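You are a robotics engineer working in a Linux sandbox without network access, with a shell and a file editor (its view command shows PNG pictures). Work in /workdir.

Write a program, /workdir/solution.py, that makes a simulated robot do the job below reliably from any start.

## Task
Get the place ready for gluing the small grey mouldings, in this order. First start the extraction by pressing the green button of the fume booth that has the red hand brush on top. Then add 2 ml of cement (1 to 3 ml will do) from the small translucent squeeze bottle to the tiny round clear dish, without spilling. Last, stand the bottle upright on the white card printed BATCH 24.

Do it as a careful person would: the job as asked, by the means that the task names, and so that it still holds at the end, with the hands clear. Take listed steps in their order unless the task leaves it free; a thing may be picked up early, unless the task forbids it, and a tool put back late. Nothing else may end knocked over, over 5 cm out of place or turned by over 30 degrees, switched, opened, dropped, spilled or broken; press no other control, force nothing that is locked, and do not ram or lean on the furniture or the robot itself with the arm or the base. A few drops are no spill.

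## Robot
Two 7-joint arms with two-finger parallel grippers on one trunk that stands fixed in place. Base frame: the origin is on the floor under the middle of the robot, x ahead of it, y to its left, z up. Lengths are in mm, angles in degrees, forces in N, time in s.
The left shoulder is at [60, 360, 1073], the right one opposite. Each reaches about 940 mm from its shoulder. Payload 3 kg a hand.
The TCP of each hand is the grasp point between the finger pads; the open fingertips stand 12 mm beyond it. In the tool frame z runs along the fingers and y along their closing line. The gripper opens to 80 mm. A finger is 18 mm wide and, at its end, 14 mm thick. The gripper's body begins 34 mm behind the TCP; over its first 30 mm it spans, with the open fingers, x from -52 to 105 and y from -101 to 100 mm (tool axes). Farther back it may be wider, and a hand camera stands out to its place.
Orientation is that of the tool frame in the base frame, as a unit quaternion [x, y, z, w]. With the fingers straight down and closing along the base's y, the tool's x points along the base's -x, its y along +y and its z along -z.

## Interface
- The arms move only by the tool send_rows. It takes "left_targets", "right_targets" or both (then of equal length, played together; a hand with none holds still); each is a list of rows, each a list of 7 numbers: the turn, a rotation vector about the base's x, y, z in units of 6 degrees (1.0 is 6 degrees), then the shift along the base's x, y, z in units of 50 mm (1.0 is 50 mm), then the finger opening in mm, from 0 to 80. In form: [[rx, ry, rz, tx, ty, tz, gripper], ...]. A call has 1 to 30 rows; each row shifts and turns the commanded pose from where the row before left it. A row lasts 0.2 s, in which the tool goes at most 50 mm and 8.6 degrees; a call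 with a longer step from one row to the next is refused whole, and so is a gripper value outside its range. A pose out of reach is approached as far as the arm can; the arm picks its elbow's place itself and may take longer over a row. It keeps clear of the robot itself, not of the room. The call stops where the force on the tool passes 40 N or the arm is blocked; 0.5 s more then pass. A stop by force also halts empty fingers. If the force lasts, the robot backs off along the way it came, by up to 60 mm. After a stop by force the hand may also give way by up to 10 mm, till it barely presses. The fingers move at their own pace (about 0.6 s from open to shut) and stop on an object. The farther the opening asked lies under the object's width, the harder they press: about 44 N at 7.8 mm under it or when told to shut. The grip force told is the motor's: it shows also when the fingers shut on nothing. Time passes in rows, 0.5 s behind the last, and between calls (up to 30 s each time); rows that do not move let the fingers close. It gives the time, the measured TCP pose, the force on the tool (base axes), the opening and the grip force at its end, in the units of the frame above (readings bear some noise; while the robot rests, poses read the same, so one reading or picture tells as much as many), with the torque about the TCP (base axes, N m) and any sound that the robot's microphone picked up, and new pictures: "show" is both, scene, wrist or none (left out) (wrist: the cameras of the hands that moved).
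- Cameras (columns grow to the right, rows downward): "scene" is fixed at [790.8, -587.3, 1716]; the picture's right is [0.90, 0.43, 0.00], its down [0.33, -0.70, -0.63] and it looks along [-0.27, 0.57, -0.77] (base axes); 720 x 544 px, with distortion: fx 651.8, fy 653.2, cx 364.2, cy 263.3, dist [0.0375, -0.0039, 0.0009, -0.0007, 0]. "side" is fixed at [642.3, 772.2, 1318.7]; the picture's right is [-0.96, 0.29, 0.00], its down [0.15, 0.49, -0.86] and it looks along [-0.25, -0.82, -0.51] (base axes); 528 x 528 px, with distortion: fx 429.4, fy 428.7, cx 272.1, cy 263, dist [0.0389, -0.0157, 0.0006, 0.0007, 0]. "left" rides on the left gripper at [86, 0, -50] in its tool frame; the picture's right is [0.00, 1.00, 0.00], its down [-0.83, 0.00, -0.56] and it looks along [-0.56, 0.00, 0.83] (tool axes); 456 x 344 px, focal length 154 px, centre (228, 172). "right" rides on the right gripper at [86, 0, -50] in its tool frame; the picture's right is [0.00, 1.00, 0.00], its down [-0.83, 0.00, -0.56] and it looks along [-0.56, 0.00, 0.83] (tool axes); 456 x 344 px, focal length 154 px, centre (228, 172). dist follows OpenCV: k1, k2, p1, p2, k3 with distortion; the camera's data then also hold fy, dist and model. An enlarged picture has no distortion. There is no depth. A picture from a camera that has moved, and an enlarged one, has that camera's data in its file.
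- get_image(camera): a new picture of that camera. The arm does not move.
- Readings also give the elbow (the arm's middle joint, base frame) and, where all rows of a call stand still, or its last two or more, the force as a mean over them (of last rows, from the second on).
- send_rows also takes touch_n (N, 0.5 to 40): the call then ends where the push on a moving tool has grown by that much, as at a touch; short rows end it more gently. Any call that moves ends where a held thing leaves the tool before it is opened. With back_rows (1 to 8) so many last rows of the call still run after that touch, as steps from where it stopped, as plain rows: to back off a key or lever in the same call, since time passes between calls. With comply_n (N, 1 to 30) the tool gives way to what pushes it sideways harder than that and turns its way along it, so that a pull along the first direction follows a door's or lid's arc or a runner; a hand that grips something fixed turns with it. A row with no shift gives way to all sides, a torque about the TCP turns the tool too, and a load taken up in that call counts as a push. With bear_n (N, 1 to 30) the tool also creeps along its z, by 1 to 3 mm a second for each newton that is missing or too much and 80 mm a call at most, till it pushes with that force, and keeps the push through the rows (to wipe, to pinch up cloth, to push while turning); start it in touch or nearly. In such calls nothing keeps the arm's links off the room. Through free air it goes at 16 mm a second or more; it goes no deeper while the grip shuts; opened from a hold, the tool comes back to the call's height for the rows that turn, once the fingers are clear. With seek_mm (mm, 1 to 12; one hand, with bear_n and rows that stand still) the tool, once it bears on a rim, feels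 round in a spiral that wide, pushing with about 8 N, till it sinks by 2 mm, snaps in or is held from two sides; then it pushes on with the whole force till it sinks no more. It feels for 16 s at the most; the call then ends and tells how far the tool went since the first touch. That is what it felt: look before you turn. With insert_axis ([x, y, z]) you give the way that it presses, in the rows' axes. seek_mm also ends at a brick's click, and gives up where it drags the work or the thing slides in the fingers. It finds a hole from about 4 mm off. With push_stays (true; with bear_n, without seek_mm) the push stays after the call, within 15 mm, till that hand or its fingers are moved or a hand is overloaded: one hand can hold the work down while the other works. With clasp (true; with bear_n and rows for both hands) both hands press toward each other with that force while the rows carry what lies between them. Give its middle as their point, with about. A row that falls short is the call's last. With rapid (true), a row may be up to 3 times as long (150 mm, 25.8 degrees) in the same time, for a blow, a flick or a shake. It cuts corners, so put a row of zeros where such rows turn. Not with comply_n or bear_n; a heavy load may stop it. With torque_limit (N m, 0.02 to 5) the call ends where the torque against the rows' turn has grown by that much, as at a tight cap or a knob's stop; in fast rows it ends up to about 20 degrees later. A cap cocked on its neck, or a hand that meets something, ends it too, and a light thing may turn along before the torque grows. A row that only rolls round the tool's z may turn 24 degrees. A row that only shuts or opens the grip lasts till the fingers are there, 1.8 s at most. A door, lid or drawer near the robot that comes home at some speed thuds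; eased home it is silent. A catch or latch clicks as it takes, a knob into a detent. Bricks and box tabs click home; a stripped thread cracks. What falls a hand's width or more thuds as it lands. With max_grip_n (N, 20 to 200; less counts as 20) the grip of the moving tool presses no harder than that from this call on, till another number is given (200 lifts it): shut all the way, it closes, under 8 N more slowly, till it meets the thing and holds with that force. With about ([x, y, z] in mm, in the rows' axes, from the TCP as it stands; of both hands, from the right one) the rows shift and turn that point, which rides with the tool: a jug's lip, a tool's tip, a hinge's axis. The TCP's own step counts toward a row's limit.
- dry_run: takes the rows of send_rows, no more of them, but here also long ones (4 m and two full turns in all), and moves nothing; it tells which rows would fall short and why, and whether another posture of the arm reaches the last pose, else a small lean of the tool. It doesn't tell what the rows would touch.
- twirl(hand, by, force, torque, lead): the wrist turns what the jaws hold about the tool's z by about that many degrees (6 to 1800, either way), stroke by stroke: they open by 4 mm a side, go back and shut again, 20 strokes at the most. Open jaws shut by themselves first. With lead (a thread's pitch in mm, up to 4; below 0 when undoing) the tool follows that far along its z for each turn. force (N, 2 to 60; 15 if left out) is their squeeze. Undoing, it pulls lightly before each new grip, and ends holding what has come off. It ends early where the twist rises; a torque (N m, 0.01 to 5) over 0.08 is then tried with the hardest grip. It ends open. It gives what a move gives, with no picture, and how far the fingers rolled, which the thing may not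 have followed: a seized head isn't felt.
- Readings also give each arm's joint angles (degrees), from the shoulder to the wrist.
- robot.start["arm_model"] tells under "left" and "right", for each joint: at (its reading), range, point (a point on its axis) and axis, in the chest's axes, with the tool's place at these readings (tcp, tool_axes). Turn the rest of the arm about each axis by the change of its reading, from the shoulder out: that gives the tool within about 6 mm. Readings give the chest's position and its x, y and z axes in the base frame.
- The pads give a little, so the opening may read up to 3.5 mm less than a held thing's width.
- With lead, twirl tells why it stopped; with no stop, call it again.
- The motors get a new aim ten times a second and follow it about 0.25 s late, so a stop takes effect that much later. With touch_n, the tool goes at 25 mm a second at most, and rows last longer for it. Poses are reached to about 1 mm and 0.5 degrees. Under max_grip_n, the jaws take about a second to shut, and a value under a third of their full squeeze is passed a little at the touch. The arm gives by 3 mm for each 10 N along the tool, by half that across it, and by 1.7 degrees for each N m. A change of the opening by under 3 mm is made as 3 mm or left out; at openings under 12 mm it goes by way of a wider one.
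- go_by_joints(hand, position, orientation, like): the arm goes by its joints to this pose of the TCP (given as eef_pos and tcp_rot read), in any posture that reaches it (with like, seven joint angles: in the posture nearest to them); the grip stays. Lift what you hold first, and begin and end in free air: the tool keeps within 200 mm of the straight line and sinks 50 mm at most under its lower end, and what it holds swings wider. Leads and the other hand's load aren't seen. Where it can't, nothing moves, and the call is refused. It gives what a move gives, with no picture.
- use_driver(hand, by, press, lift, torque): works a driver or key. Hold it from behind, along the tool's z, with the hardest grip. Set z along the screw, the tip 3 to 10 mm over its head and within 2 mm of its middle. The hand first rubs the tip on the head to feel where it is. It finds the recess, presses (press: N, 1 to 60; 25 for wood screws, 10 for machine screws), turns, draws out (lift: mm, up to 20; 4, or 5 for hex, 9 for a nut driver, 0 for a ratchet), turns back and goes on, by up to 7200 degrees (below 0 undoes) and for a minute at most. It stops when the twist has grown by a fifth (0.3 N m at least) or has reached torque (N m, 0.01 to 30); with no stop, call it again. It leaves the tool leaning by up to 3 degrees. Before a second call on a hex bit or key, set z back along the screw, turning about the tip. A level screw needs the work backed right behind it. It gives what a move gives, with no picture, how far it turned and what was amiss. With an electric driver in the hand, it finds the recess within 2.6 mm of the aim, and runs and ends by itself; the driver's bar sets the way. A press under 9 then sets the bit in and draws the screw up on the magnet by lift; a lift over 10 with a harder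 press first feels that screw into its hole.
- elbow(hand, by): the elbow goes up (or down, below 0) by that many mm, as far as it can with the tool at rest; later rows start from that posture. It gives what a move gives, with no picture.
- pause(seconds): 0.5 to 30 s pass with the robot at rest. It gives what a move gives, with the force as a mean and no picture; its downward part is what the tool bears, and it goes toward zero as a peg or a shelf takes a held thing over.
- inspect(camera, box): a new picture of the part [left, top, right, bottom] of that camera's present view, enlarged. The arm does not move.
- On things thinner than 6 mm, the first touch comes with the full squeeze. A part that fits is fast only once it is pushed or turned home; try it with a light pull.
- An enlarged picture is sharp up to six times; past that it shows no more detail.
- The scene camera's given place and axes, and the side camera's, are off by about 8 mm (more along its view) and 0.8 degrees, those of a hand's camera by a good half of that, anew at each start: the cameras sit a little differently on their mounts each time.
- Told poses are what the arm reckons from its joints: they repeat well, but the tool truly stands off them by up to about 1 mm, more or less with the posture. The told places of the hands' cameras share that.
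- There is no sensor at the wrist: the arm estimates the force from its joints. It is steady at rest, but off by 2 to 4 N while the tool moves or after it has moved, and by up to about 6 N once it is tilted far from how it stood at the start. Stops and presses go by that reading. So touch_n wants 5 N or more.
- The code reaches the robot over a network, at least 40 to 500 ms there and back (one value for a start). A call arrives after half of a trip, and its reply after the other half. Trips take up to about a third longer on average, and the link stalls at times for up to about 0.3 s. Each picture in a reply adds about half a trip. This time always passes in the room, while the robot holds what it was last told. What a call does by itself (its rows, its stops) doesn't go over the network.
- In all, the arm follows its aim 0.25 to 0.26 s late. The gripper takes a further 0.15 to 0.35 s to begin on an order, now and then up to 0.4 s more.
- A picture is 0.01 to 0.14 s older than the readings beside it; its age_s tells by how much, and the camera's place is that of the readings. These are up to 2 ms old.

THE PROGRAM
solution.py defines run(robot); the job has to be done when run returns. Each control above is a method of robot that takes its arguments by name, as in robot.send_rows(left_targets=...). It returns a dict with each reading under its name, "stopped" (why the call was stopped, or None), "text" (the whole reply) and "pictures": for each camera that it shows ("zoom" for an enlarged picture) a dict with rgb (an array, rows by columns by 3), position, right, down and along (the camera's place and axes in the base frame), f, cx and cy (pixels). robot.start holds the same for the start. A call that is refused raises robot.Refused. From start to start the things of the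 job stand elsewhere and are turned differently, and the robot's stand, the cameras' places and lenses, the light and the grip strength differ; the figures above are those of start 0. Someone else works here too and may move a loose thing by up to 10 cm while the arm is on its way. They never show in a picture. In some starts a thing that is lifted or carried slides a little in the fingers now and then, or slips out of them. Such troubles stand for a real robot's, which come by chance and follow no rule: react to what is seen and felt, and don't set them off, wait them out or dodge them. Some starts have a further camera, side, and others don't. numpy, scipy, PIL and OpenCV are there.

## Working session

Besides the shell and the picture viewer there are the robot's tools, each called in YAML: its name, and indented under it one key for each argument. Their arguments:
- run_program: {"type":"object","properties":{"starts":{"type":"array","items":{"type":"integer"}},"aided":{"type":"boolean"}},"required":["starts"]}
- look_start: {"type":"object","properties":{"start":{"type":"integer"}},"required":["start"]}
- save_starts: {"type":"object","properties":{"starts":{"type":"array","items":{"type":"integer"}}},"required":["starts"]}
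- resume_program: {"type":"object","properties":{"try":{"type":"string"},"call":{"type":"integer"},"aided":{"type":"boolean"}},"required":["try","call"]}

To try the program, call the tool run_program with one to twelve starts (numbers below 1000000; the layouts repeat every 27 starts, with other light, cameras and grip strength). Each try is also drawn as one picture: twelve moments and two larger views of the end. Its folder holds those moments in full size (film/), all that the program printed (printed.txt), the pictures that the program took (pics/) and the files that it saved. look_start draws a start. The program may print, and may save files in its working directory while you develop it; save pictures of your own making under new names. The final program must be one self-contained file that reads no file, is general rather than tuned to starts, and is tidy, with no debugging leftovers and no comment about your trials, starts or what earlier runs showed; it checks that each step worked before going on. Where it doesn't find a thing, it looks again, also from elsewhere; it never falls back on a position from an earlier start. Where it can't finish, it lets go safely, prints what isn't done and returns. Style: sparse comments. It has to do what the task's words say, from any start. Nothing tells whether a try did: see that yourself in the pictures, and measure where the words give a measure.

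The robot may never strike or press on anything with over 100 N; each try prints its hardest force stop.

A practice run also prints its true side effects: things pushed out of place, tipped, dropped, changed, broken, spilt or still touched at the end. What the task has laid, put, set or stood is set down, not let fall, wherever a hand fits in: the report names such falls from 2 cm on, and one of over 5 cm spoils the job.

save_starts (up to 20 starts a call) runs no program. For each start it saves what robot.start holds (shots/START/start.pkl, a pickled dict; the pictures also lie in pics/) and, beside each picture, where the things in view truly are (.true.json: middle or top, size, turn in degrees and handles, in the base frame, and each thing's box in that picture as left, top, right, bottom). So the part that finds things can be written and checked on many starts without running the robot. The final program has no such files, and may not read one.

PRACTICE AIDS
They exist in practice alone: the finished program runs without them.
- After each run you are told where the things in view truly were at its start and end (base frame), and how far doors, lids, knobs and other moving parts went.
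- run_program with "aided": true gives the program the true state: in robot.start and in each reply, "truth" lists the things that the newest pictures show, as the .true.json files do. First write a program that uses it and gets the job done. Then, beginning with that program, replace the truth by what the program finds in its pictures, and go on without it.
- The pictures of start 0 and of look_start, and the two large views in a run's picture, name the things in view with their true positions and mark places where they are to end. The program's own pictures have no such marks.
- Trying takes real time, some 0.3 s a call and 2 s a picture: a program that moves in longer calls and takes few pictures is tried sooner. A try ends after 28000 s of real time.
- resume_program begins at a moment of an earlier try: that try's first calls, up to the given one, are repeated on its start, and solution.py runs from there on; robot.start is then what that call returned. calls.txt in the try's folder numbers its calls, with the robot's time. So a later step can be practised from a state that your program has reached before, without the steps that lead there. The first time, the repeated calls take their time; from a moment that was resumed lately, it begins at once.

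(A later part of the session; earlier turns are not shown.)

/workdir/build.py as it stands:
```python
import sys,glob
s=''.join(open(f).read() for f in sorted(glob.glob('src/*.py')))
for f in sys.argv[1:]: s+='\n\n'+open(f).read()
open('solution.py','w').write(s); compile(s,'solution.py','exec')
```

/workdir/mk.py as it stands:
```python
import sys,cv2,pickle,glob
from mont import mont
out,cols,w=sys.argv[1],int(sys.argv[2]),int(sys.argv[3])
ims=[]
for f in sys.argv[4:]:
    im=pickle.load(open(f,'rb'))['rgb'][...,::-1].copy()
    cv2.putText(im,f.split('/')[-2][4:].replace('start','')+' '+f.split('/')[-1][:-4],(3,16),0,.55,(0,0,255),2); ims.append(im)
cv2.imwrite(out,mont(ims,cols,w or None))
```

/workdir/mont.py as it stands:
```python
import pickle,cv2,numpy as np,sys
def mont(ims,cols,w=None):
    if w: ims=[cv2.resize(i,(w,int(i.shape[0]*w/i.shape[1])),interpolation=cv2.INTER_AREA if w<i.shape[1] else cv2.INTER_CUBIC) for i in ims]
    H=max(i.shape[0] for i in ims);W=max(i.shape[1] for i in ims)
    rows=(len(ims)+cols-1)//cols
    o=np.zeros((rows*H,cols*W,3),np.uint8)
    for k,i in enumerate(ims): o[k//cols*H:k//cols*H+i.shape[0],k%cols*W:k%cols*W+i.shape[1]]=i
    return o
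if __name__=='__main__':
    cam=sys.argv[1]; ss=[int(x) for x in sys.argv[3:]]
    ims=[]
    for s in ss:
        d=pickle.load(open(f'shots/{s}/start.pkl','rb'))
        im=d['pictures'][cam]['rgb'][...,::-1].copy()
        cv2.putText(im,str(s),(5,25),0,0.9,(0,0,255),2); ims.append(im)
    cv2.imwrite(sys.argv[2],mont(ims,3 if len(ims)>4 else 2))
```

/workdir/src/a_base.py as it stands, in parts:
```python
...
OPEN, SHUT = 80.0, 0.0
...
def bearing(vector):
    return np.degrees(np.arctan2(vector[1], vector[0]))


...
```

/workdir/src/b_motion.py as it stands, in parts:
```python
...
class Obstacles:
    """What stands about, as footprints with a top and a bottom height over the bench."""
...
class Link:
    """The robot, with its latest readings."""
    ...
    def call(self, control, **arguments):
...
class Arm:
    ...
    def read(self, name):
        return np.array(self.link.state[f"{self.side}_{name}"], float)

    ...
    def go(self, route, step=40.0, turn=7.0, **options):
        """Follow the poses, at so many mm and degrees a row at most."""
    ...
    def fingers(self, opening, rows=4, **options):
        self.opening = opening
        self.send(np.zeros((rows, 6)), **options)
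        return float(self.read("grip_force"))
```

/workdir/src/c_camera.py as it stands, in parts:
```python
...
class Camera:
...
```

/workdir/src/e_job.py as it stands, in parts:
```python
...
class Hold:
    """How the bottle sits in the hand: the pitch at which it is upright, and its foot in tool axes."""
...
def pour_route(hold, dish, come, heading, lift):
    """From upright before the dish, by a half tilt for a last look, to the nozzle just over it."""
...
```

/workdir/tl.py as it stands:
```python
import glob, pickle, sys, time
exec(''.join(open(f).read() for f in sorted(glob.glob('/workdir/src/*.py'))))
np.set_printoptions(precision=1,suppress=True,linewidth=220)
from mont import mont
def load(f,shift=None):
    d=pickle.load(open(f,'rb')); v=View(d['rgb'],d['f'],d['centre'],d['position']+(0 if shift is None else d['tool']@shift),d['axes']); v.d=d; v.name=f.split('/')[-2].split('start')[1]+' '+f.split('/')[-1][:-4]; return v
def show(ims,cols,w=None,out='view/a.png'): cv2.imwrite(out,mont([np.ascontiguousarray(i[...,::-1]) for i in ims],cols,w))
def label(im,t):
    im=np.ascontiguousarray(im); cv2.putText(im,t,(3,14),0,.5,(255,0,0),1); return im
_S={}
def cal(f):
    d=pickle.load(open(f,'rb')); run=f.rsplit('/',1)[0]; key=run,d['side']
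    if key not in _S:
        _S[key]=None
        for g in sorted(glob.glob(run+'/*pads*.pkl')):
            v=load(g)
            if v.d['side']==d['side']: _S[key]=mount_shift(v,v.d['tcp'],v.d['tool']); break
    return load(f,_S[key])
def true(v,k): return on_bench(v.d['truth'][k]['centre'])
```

View /workdir/view/a.png

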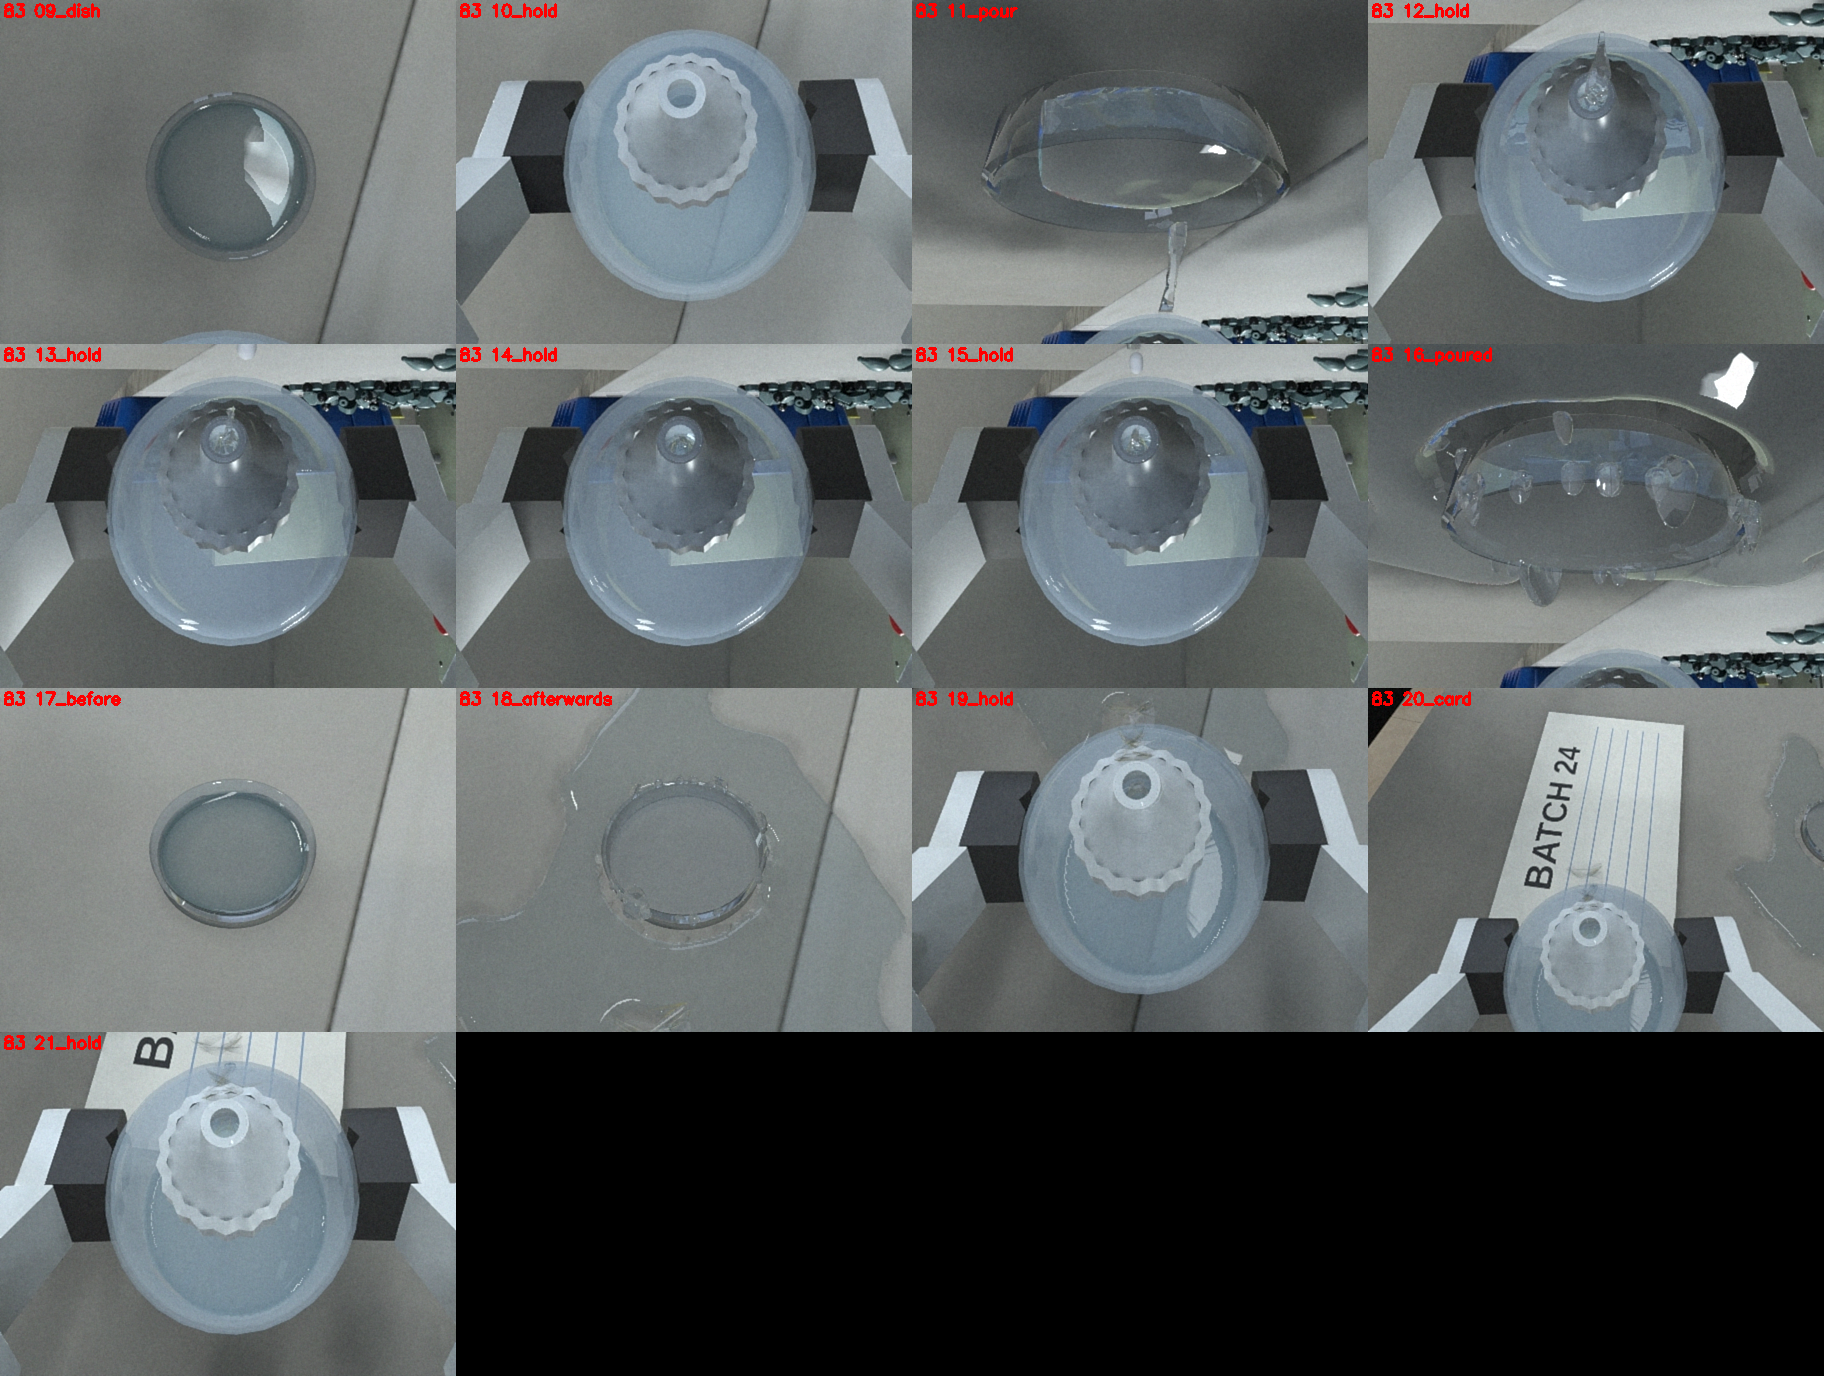

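```bash
cd /workdir && python - <<'E'
from tl import *
ims=[]
for r in (83,85,86,88,77,82):
    fs=sorted(glob.glob(f'runs/023_start{r}/*.pkl'))
    i=[k for k,f in enumerate(fs) if f.endswith('_pour.pkl')][0]
    j=[k for k,f in enumerate(fs) if f.endswith('_bottle.pkl')][1]
    for f in (fs[j],fs[j+1],fs[i],fs[i+1]):
        v=load(f); ims.append(label(v.rgb.copy(),v.name))
    d=v.d; x,y,z=d['tool'].T; print(r,'pitch',np.degrees(np.arctan2(x[2],-z[2])),d['hold'],d['truth']['bottle'],d['opening'])
show(ims,4,400)
E
```

```text
83 pitch -40.54210481119154 (np.float64(65.39095009701734), array([-35. ,  -0.5,  15.8])) {'name': 'squeeze bottle of plastic cement', 'centre': [487.0, 268.0, 787.0], 'size': [42.0, 42.0, 83.0], 'yaw': 174.0, 'tilt': 106, 'foot_top_z': [748.0, 827.0]} 41.5
85 pitch -39.79569705790623 (np.float64(66.38634453985618), array([-34.3,  -0.3,  15.1])) {'name': 'squeeze bottle of plastic cement', 'centre': [547.0, 174.0, 787.0], 'size': [42.0, 42.0, 83.0], 'yaw': 131.0, 'tilt': 106, 'foot_top_z': [747.0, 827.0]} 41.6
86 pitch -39.24248024292166 (np.float64(66.50762151641571), array([-35.1,   0.5,  15.1])) {'name': 'squeeze bottle of plastic cement', 'centre': [589.0, 84.0, 780.0], 'size': [42.0, 42.0, 83.0], 'yaw': -67.0, 'tilt': 106, 'foot_top_z': [742.0, 819.0]} 41.3
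88 pitch -39.207250237186386 (np.float64(66.62536626255847), array([-34.1,  -0.1,  14.2])) {'name': 'squeeze bottle of plastic cement', 'centre': [362.0, -198.0, 780.0], 'size': [42.0, 42.0, 83.0], 'yaw': -138.0, 'tilt': 106, 'foot_top_z': [741.0, 820.0]} 40.7
77 pitch -39.82974841712053 (np.float64(66.20475188802293), array([-34.8,   0.6,  16.2])) {'name': 'squeeze bottle of plastic cement', 'centre': [727.0, 303.0, 787.0], 'size': [42.0, 42.0, 83.0], 'yaw': 52.0, 'tilt': 106, 'foot_top_z': [754.0, 819.0]} 41.0
82 pitch -39.511014202440286 (np.float64(66.3983369194082), array([-34.6,   0.4,  16. ])) {'name': 'squeeze bottle of plastic cement', 'centre': [643.0, 370.0, 787.0], 'size': [42.0, 42.0, 83.0], 'yaw': -57.0, 'tilt': 105, 'foot_top_z': [752.0, 822.0]} 40.7
```

View /workdir/view/a.png

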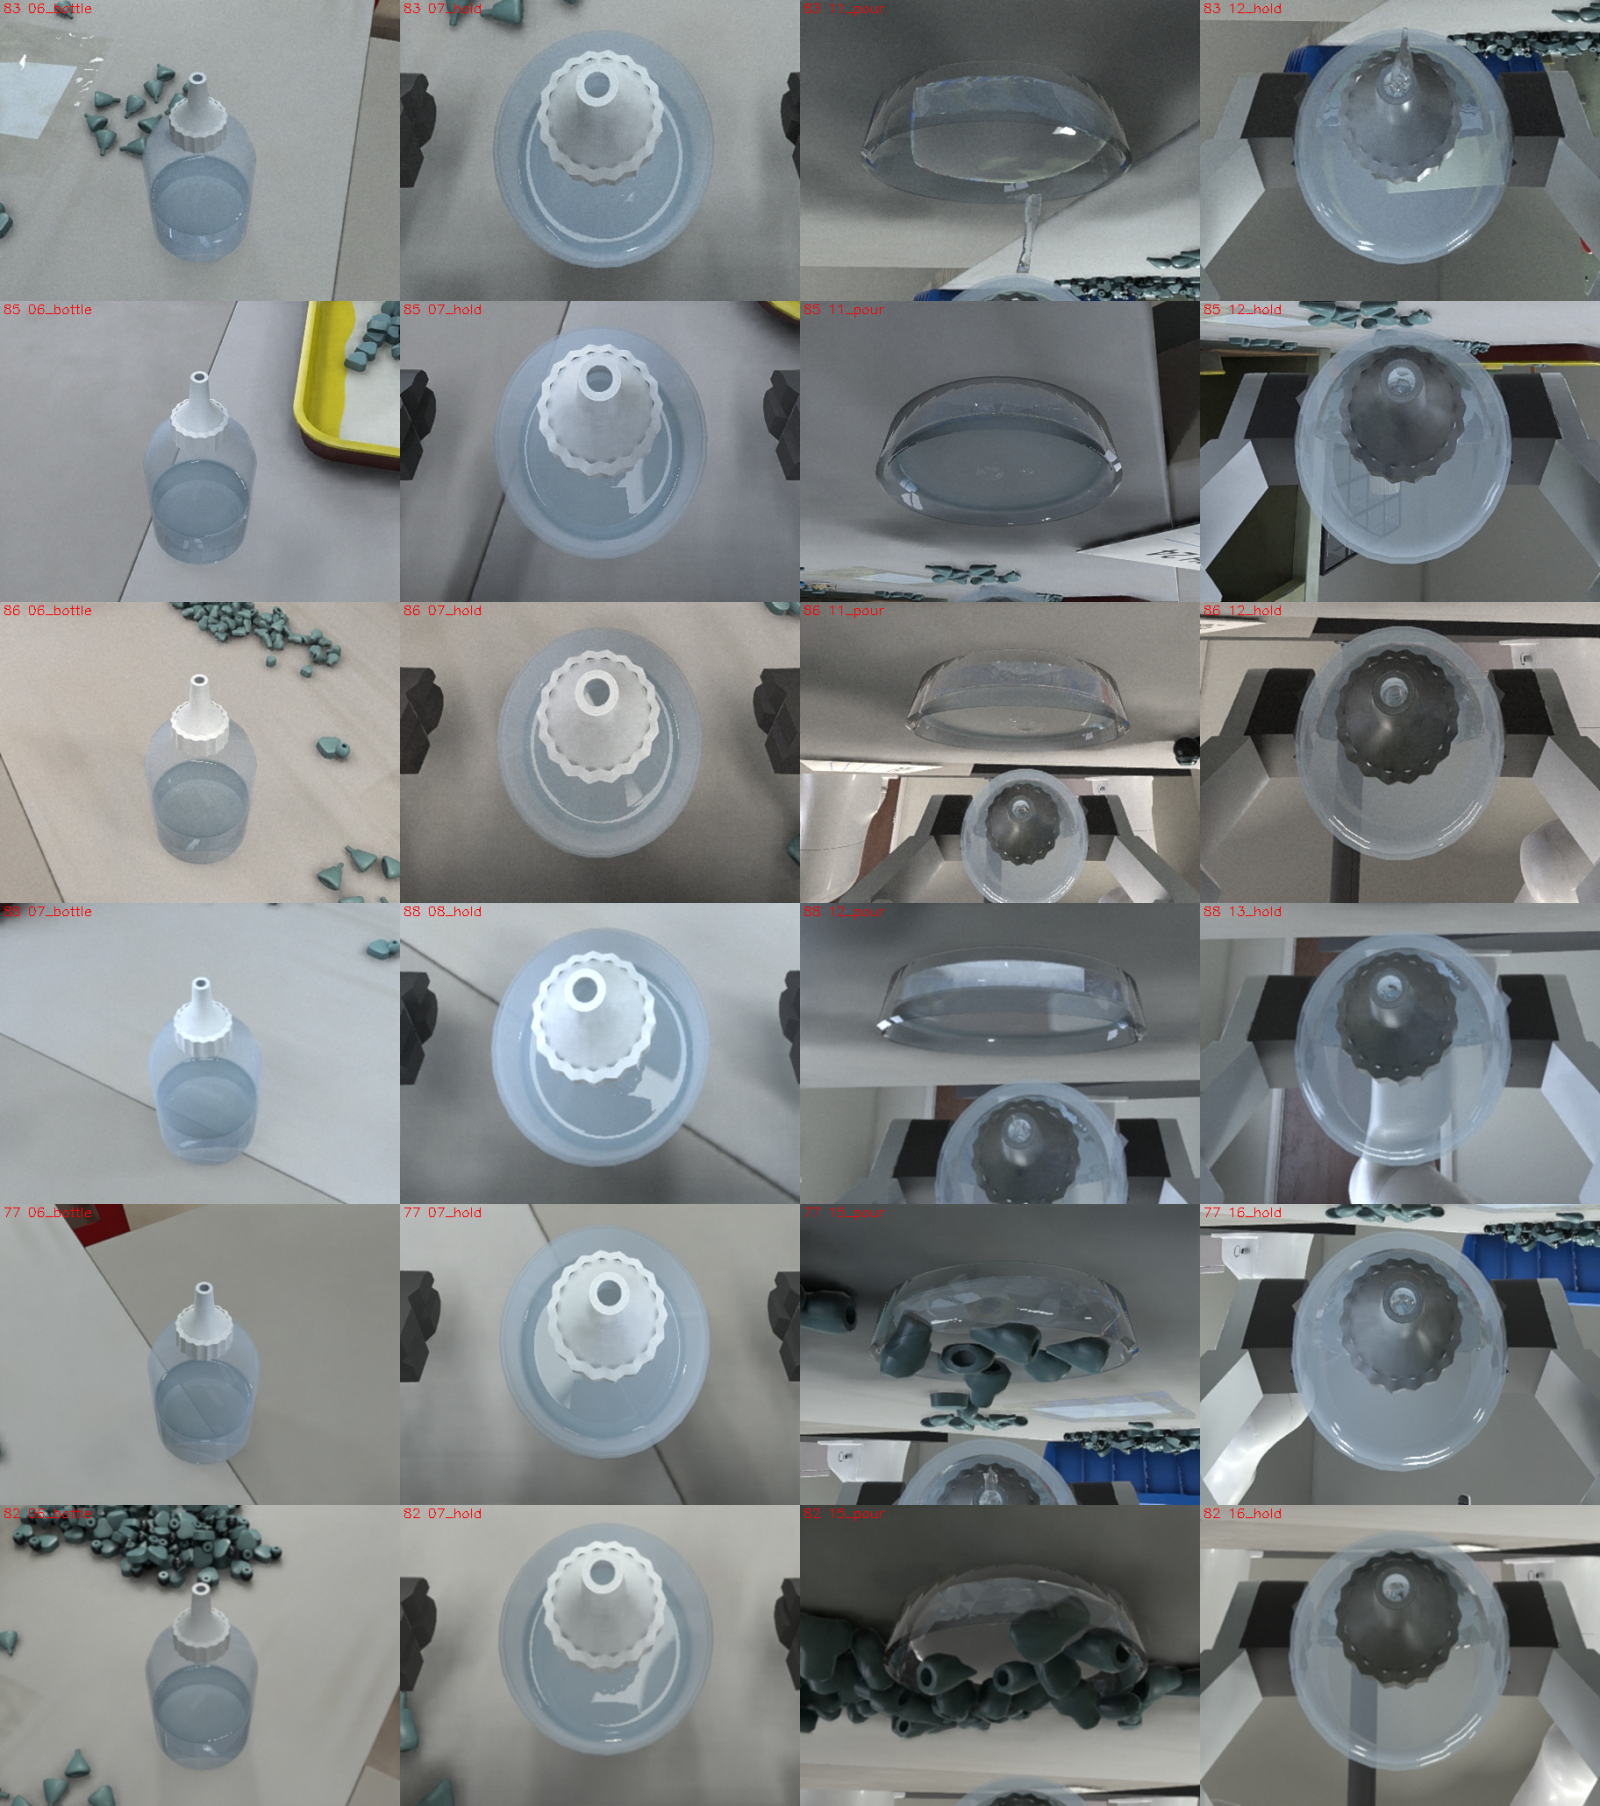

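```bash
cd /workdir
sed -n 36,72p runs/023_start83/calls.txt | tr '\n' ';'; ls runs/023_start83/pics | tr '\n' ' '; python - <<'E'
from tl import *
for f in sorted(glob.glob('runs/023_start83/*.pkl'))[8:13]:
    d=load(f).d; x,y,z=d['tool'].T; print(f[-12:],d['side'],d['tcp'],bearing([-y[1],y[0]]),np.degrees(np.arctan2(x[2],-z[2])),d.get('place'),d.get('hold'))
E
```

```text
36 57.1 s inspect;37 61.8 s send_rows;38 63.3 s send_rows;39 65.5 s send_rows;40 67.0 s send_rows;41 69.2 s send_rows;42 70.7 s send_rows;43 72.9 s send_rows;44 74.5 s send_rows;45 76.6 s send_rows;46 78.2 s send_rows;47 80.3 s send_rows;48 81.3 s send_rows;49 81.3 s inspect;50 92.4 s send_rows;51 92.5 s inspect;52 95.2 s send_rows;53 95.3 s inspect;54 95.6 s inspect;55 100.6 s send_rows;56 100.7 s inspect;57 100.8 s inspect;58 102.8 s send_rows;59 105.0 s send_rows;60 108.1 s pause;61 108.1 s inspect;62 110.4 s send_rows;63 112.5 s send_rows;64 115.6 s pause;65 115.6 s inspect;66 117.8 s send_rows;67 119.9 s send_rows;68 123.0 s pause;69 123.0 s inspect;70 123.6 s inspect;71 129.6 s send_rows;72 129.7 s inspect;000_left.json 000_left.png 000_right.json 000_right.png 000_scene.json 000_scene.png 000_side.json 000_side.png 002_zoom.json 002_zoom.png 004_zoom.json 004_zoom.png 007_right.json 007_right.png 008_zoom.json 008_zoom.png 009_zoom.json 009_zoom.png 013_zoom.json 013_zoom.png 021_zoom.json 021_zoom.png 022_zoom.json 022_zoom.png 023_zoom.json 023_zoom.png 024_zoom.json 024_zoom.png 027_zoom.json 027_zoom.png 028_zoom.json 028_zoom.png 029_zoom.json 029_zoom.png 030_zoom.json 030_zoom.png 033_zoom.json 033_zoom.png 035_zoom.json 035_zoom.png 039_zoom.json 039_zoom.png 042_zoom.json 042_zoom.png 044_zoom.json 044_zoom.png 061_zoom.json 061_zoom.png 064_zoom.json 064_zoom.png 066_zoom.json 066_zoom.png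 067_zoom.json 067_zoom.png 070_zoom.json 070_zoom.png 071_zoom.json 071_zoom.png 076_zoom.json 076_zoom.png 081_zoom.json 081_zoom.png 086_zoom.json 086_zoom.png 087_zoom.json 087_zoom.png 090_zoom.json 090_zoom.png 091_zoom.json 091_zoom.png 093_zoom.json 093_zoom.png 094_zoom.json 094_zoom.png 100_zoom.json 100_zoom.png /09_dish.pkl left [482.1 280.4 811.7] 104.85483540189071 27.696438739070942 [473.1 316.3 750. ] None
/10_hold.pkl left [482.1 280.4 811.7] 104.85483540189071 27.696438739070942 None (np.float64(65.87121036183304), array([-35.6,  -0.6,  15.6]))
/11_pour.pkl left [487.6 265.6 788.4] 105.13405758307788 -40.54210481119154 [473.1 316.3 750. ] None
/12_hold.pkl left [487.6 265.6 788.4] 105.13405758307788 -40.54210481119154 None (np.float64(65.39095009701734), array([-35. ,  -0.5,  15.8]))
/13_hold.pkl left [488.  265.5 787.6] 105.17494633041996 -40.42535862237128 None (np.float64(65.39095009701734), array([-35. ,  -0.5,  15.8]))
```

```bash
cd /workdir && python - <<'E'
from tl import *
for f in ('11_pour','12_hold'):
    v=load(f'runs/023_start83/{f}.pkl'); z=v.f/154; print(z,np.array([228,172])-v.centre/z,np.array([456,344])/z)
E
cat > r1.py <<'E'
import pickle, numpy as np
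N=[0]
def run(robot):
    print(list(robot.start))
    def shot(tag):
        r=robot.inspect(camera='left',box=[128,20,328,171]); N[0]+=1
        pickle.dump(dict(rgb=r['pictures']['zoom']['rgb']),open(f'{N[0]:02d}_{tag}.pkl','wb'))
        print(tag,r['time'],r.get('left_grip_force'),r.get('left_opening'),end=' | ')
    def wait(n,tag,s=.7):
        for _ in range(n): r=robot.pause(seconds=s); print(r['left_grip_force'],r['left_opening'],r['left_force'],end=' '); shot(tag)
    shot('arrive'); wait(5,'firm')
    robot.send_rows(left_targets=[[0]*6+[39.5]]*3); shot('eased'); wait(5,'eased')
    robot.send_rows(left_targets=[[0]*6+[0]]*3); shot('firm2'); wait(3,'firm2')
E
cp r1.py solution.py
```

```text
3.1090909090909093 [146.4 100.4] [146.7 110.6]
3.5188311688311686 [159.4 192. ] [129.6  97.8]
```

resume_program:
  try: "023_start83"
  call: 55
  aided: true

```text
start 83: the program crashed; ended at 101 s after 1 calls; force stops 0; side effects: glue bottle tipped; harm booked: pinch n (glue bottle, law squeeze: 0.0 to 17.1); glue bottle is still touched; something was spilt; picture: runs/024_start83/film.png
truly, at the start (base frame, mm): green start button of the left fume booth middle [844.0, -213.0, 898.0], slid to -0.0 (shut 0.0, open 4.0); squeeze bottle of plastic cement middle [562.0, 254.0, 791.0], turned 67.0 degrees; clear cement dish middle [473.0, 316.0, 753.0], turned -9.0 degrees; batch card middle [364.0, 299.0, 751.0], turned 97.0 degrees; cone peg middle [586.0, 204.0, 752.0], turned 150.0 degrees; cone peg middle [606.0, 220.0, 752.0], turned -70.0 degrees; cone peg middle [602.0, 201.0, 752.0], turned 160.0 degrees; cone peg middle [620.0, 221.0, 752.0], turned 10.0 degrees; cone peg middle [594.0, 187.0, 752.0], turned -30.0 degrees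; plain-headed moulding middle [650.0, 277.0, 754.0], turned -65.0 degrees; cone peg middle [586.0, 173.0, 752.0], turned 70.0 degrees; small moulding middle [661.0, 351.0, 752.0], turned -90.0 degrees; cone peg middle [615.0, 195.0, 752.0], turned -10.0 degrees; cone peg middle [632.0, 208.0, 752.0], turned -120.0 degrees; cone peg middle [607.0, 181.0, 752.0], turned 25.0 degrees; small moulding middle [674.0, 333.0, 752.0], turned -40.0 degrees
truly, at the end (base frame, mm): green start button of the left fume booth middle [844.0, -213.0, 898.0], slid to -0.0 (shut 0.0, open 4.0); squeeze bottle of plastic cement middle [487.0, 268.0, 788.0], turned 173.0 degrees; clear cement dish middle [473.0, 316.0, 753.0], turned -9.0 degrees; batch card middle [364.0, 299.0, 751.0], turned 97.0 degrees; cone peg middle [586.0, 204.0, 752.0], turned 150.0 degrees; cone peg middle [606.0, 220.0, 752.0], turned -70.0 degrees; cone peg middle [602.0, 201.0, 752.0], turned 160.0 degrees; cone peg middle [594.0, 187.0, 752.0], turned -30.0 degrees; cone peg middle [586.0, 173.0, 752.0], turned 70.0 degrees; cone peg middle [620.0, 221.0, 752.0], turned 10.0 degrees; cone peg middle [615.0, 195.0, 752.0], turned -10.0 degrees; cone peg middle [607.0, 181.0, 752.0], turned 25.0 degrees; cone peg middle [632.0, 208.0, 752.0], turned -120.0 degrees; cone peg middle [630.0, 192.0, 752.0], turned 110.0 degrees; plain-headed moulding middle [650.0, 277.0, 754.0], turned -65.0 degrees; small moulding middle [661.0, 351.0, 752.0], turned -90.0 degrees
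truly, parts that move: green start button of the left fume booth slides from 0 (shut) to 4 (open) mm: -0 at the start, -0 to 4 on the way, -0 at the end; red stop button of the left fume booth slides from 0 (shut) to 4 (open) mm: -0 at the start, -0 to -0 on the way, -0 at the end; fan speed knob of the left fume booth turns from 0 (shut) to 120 (open) degrees: 0 at the start, 0 to 0 on the way, 0 at the end
['stopped', 'text', 'time', 'left_eef_pos', 'left_tcp_rot', 'left_force', 'left_torque', 'left_opening', 'left_grip_force', 'left_joint angles', 'left_elbow', 'right_eef_pos', 'right_tcp_rot', 'right_force', 'right_torque', 'right_opening', 'right_grip_force', 'right_joint angles', 'right_elbow', "left joints allow a turn about the tool's z of", 'chest position', 'chest axes', 'truth', 'pictures', 'arm_model']
Traceback (most recent call last):
  File "solution.py", line 11, in run
    shot('arrive'); wait(5,'firm')
    ~~~~^^^^^^^^^^
  File "solution.py", line 8, in shot
    print(tag,r['time'],r.get('left_grip_force'),r.get('left_opening'),end=' | ')
              ~^^^^^^^^
KeyError: 'time'
```

```bash
cd /workdir && sed -i "s/        print(tag,r\['time'\].*/        print(tag,end=' | ')/; s/    print(list(robot.start))/    pass/; s/box=\[128,20,328,171\]/box=[108,90,348,271]/" r1.py && cp r1.py solution.py
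```

```text
(no output)
```

resume_program:
  try: "023_start83"
  call: 55

```text
start 83: the program ran to its end; ended at 121 s after 31 calls; force stops 0; side effects: glue bottle tipped; harm booked: pinch n (glue bottle, law squeeze: 0.0 to 17.5); spilled 11 ml or g; glue bottle is still touched; something was spilt; picture: runs/025_start83/film.png
truly, at the start (base frame, mm): green start button of the left fume booth middle [844.0, -213.0, 898.0], slid to -0.0 (shut 0.0, open 4.0); squeeze bottle of plastic cement middle [562.0, 254.0, 791.0], turned 67.0 degrees; clear cement dish middle [473.0, 316.0, 753.0], turned -9.0 degrees; batch card middle [364.0, 299.0, 751.0], turned 97.0 degrees; cone peg middle [586.0, 204.0, 752.0], turned 150.0 degrees; cone peg middle [606.0, 220.0, 752.0], turned -70.0 degrees; cone peg middle [602.0, 201.0, 752.0], turned 160.0 degrees; cone peg middle [620.0, 221.0, 752.0], turned 10.0 degrees; cone peg middle [594.0, 187.0, 752.0], turned -30.0 degrees; plain-headed moulding middle [650.0, 277.0, 754.0], turned -65.0 degrees; cone peg middle [586.0, 173.0, 752.0], turned 70.0 degrees; small moulding middle [661.0, 351.0, 752.0], turned -90.0 degrees; cone peg middle [615.0, 195.0, 752.0], turned -10.0 degrees; cone peg middle [632.0, 208.0, 752.0], turned -120.0 degrees; cone peg middle [607.0, 181.0, 752.0], turned 25.0 degrees; small moulding middle [674.0, 333.0, 752.0], turned -40.0 degrees
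truly, at the end (base frame, mm): green start button of the left fume booth middle [844.0, -213.0, 898.0], slid to -0.0 (shut 0.0, open 4.0); squeeze bottle of plastic cement middle [487.0, 267.0, 787.0], turned 173.0 degrees; clear cement dish middle [473.0, 316.0, 753.0], turned -9.0 degrees; batch card middle [364.0, 299.0, 751.0], turned 97.0 degrees; cone peg middle [586.0, 204.0, 752.0], turned 150.0 degrees; cone peg middle [606.0, 220.0, 752.0], turned -70.0 degrees; cone peg middle [602.0, 201.0, 752.0], turned 160.0 degrees; cone peg middle [594.0, 187.0, 752.0], turned -30.0 degrees; cone peg middle [586.0, 173.0, 752.0], turned 70.0 degrees; cone peg middle [620.0, 221.0, 752.0], turned 10.0 degrees; cone peg middle [615.0, 195.0, 752.0], turned -10.0 degrees; cone peg middle [607.0, 181.0, 752.0], turned 25.0 degrees; cone peg middle [632.0, 208.0, 752.0], turned -120.0 degrees; cone peg middle [609.0, 163.0, 752.0], turned -140.0 degrees; cone peg middle [630.0, 192.0, 752.0], turned 110.0 degrees; plain-headed moulding middle [650.0, 277.0, 754.0], turned -65.0 degrees
truly, parts that move: green start button of the left fume booth slides from 0 (shut) to 4 (open) mm: -0 at the start, -0 to -0 on the way, -0 at the end
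arrive | 18.4 41.5 [0.4, -0.2, 0.5] firm | 18.0 41.5 [0.3, -0.2, 0.5] firm | 18.2 41.5 [0.3, -0.2, 0.5] firm | 18.0 41.5 [0.3, -0.2, 0.5] firm | 18.6 41.5 [0.4, -0.2, 0.5] firm | eased | 12.3 41.5 [0.3, -0.2, 0.6] eased | 12.2 41.5 [0.3, -0.2, 0.5] eased | 12.5 41.5 [0.3, -0.2, 0.5] eased | 11.8 41.5 [0.4, -0.2, 0.5] eased | 11.8 41.5 [0.3, -0.2, 0.5] eased | firm2 | 18.2 41.5 [-0.1, -0.2, 0.1] firm2 | 18.4 41.5 [-0.1, -0.2, 0.1] firm2 | 18.3 41.5 [-0.1, -0.2, 0.2] firm2 |
```

```bash
cd /workdir && python mk.py view/a.png 4 456 runs/025_start83/*.pkl
```

```text
(no output)
```

View /workdir/view/a.png

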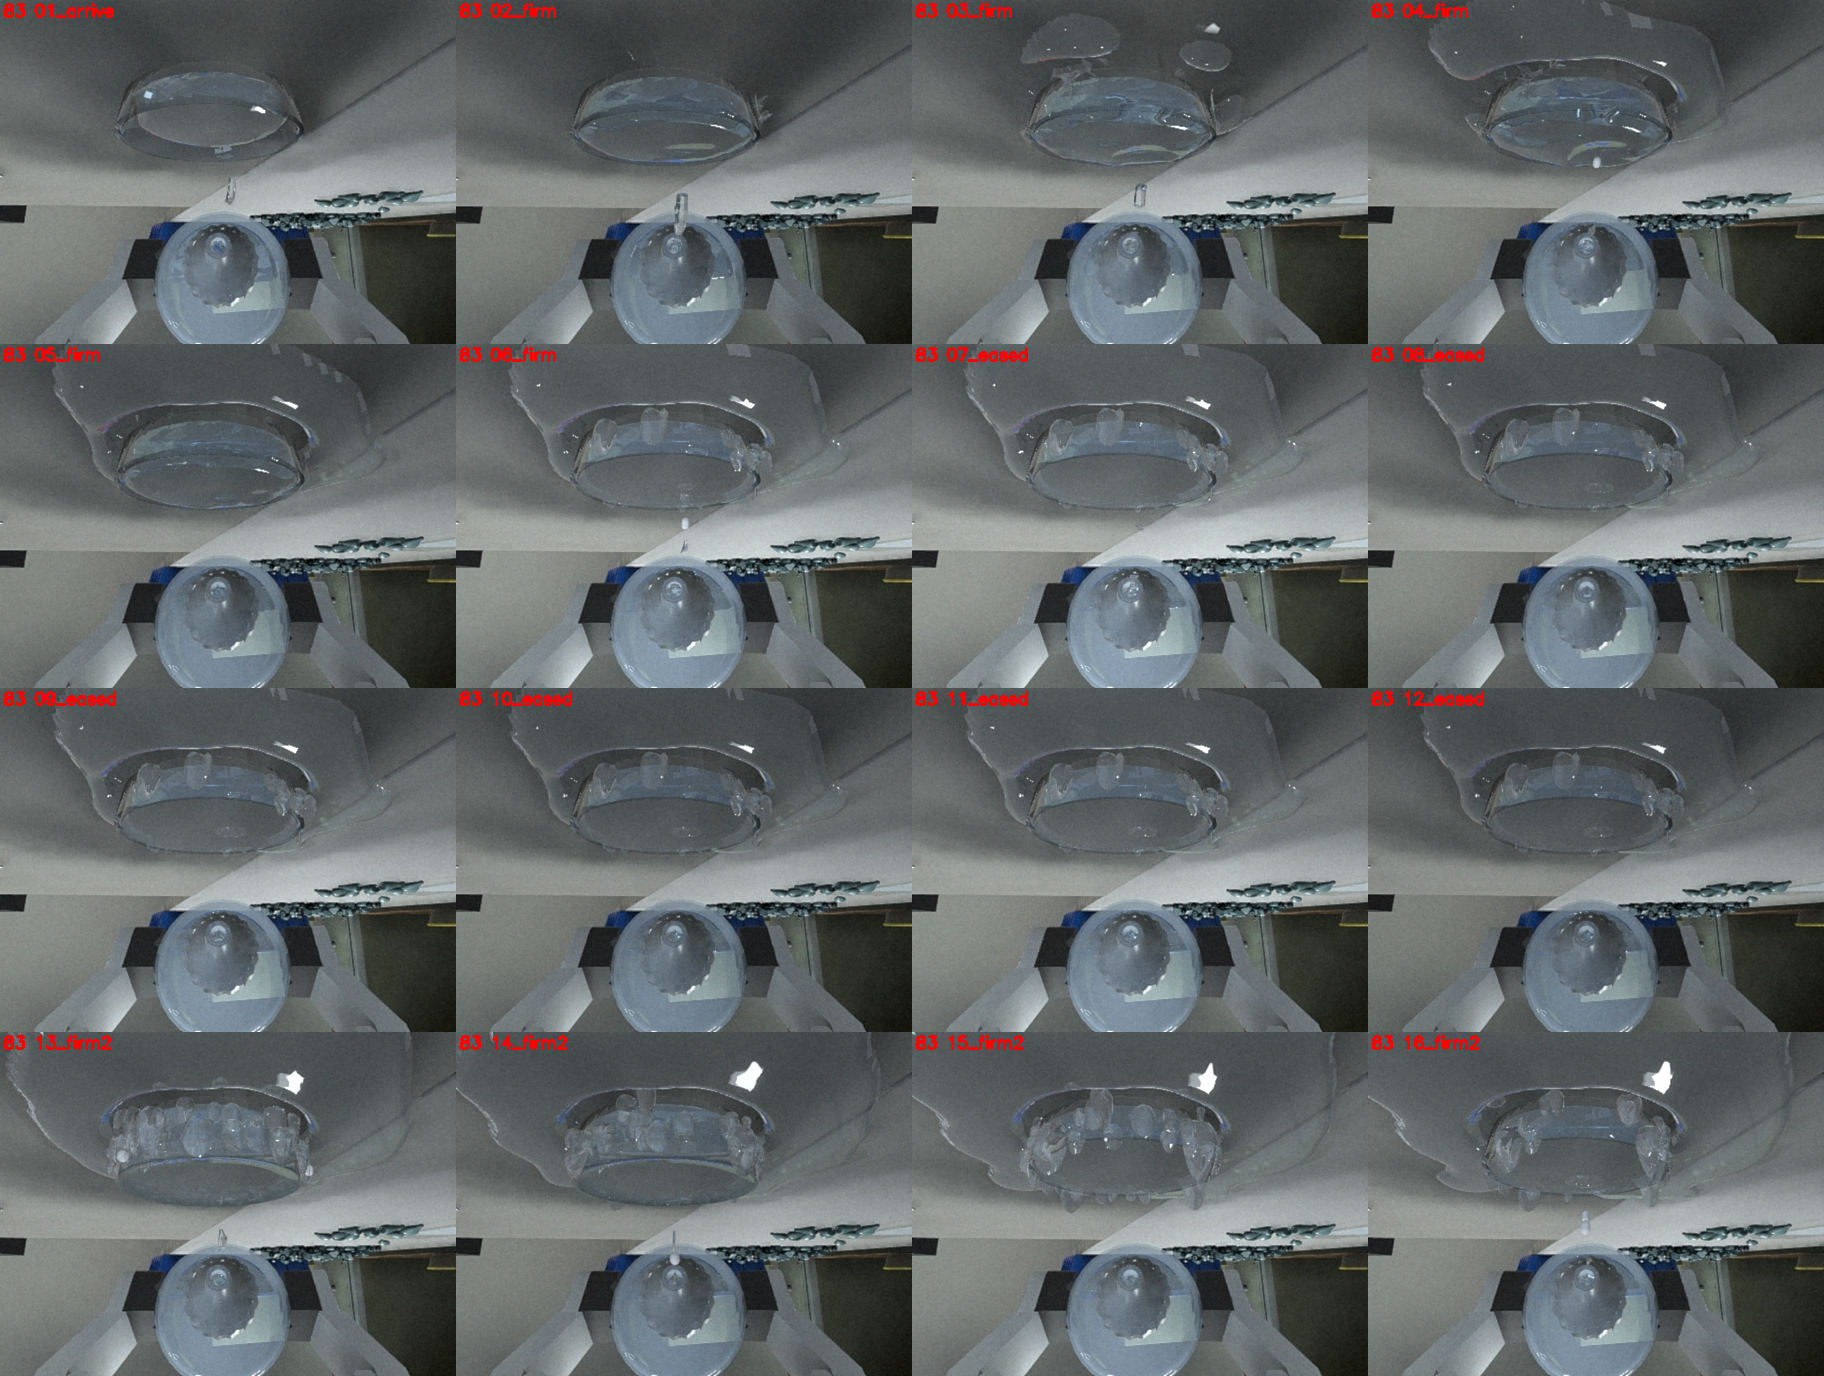

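```bash
cd /workdir && cat > r2.py <<'E'

import pickle
np.set_printoptions(precision=1,suppress=True)
Camera.__init__=lambda s,a:None
N=[0]
def run(robot):
    link=Link(robot); arm=Arm(link,'left',Obstacles()); arm.opening=SHUT
    def shot(tag):
        r=robot.inspect(camera='left',box=[128,100,328,251]); N[0]+=1
        pickle.dump(dict(rgb=r['pictures']['zoom']['rgb']),open(f'{N[0]:02d}_{tag}.pkl','wb'))
    def wait(n,tag,s=.5):
        for _ in range(n): link.call('pause',seconds=s); print(tag,arm.read('grip_force'),end=' '); shot(tag)
    hold=Hold(65.39,np.array([-35,-.5,15.8])); route=pour_route(hold,np.array([473.1,316.3,750.]),105,105,7)
    exec(EXP)
EXP='''
arm.fingers(39.5,5); arm.go(route[2:],step=10,turn=4); shot('arrive'); wait(3,'eased')
arm.fingers(SHUT,1); shot('shut'); wait(11,'firm')
'''
E
python build.py r2.py
```

```text
(no output)
```

resume_program:
  try: "023_start83"
  call: 54

```text
start 83: the program ran to its end; ended at 119 s after 33 calls; force stops 0; side effects: glue bottle tipped; harm booked: pinch n (glue bottle, law squeeze: 0.0 to 17.5); spilled 11 ml or g; glue bottle is still touched; something was spilt; picture: runs/026_start83/film.png
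truly, at the start (base frame, mm): green start button of the left fume booth middle [844.0, -213.0, 898.0], slid to -0.0 (shut 0.0, open 4.0); squeeze bottle of plastic cement middle [562.0, 254.0, 791.0], turned 67.0 degrees; clear cement dish middle [473.0, 316.0, 753.0], turned -9.0 degrees; batch card middle [364.0, 299.0, 751.0], turned 97.0 degrees; cone peg middle [586.0, 204.0, 752.0], turned 150.0 degrees; cone peg middle [606.0, 220.0, 752.0], turned -70.0 degrees; cone peg middle [602.0, 201.0, 752.0], turned 160.0 degrees; cone peg middle [620.0, 221.0, 752.0], turned 10.0 degrees; cone peg middle [594.0, 187.0, 752.0], turned -30.0 degrees; plain-headed moulding middle [650.0, 277.0, 754.0], turned -65.0 degrees; cone peg middle [586.0, 173.0, 752.0], turned 70.0 degrees; small moulding middle [661.0, 351.0, 752.0], turned -90.0 degrees; cone peg middle [615.0, 195.0, 752.0], turned -10.0 degrees; cone peg middle [632.0, 208.0, 752.0], turned -120.0 degrees; cone peg middle [607.0, 181.0, 752.0], turned 25.0 degrees; small moulding middle [674.0, 333.0, 752.0], turned -40.0 degrees
truly, at the end (base frame, mm): green start button of the left fume booth middle [844.0, -213.0, 898.0], slid to -0.0 (shut 0.0, open 4.0); squeeze bottle of plastic cement middle [487.0, 267.0, 787.0], turned 173.0 degrees; clear cement dish middle [473.0, 316.0, 753.0], turned -9.0 degrees; batch card middle [364.0, 299.0, 751.0], turned 97.0 degrees; cone peg middle [586.0, 204.0, 752.0], turned 150.0 degrees; cone peg middle [606.0, 220.0, 752.0], turned -70.0 degrees; cone peg middle [602.0, 201.0, 752.0], turned 160.0 degrees; cone peg middle [594.0, 187.0, 752.0], turned -30.0 degrees; cone peg middle [586.0, 173.0, 752.0], turned 70.0 degrees; cone peg middle [620.0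, 221.0, 752.0], turned 10.0 degrees; cone peg middle [615.0, 195.0, 752.0], turned -10.0 degrees; cone peg middle [607.0, 181.0, 752.0], turned 25.0 degrees; cone peg middle [632.0, 208.0, 752.0], turned -120.0 degrees; cone peg middle [609.0, 163.0, 752.0], turned -140.0 degrees; cone peg middle [630.0, 192.0, 752.0], turned 110.0 degrees; plain-headed moulding middle [650.0, 277.0, 754.0], turned -65.0 degrees
truly, parts that move: green start button of the left fume booth slides from 0 (shut) to 4 (open) mm: -0 at the start, -0 to 4 on the way, -0 at the end; red stop button of the left fume booth slides from 0 (shut) to 4 (open) mm: -0 at the start, -0 to -0 on the way, -0 at the end; fan speed knob of the left fume booth turns from 0 (shut) to 120 (open) degrees: 0 at the start, 0 to 0 on the way, 0 at the end
eased 12.0 eased 11.5 eased 11.9 firm 18.5 firm 17.9 firm 18.1 firm 18.3 firm 18.2 firm 18.5 firm 18.2 firm 18.4 firm 18.3 firm 18.8 firm 18.3
```

```bash
cd /workdir && python mk.py view/a.png 4 400 runs/026_start83/*.pkl
```

```text
(no output)
```

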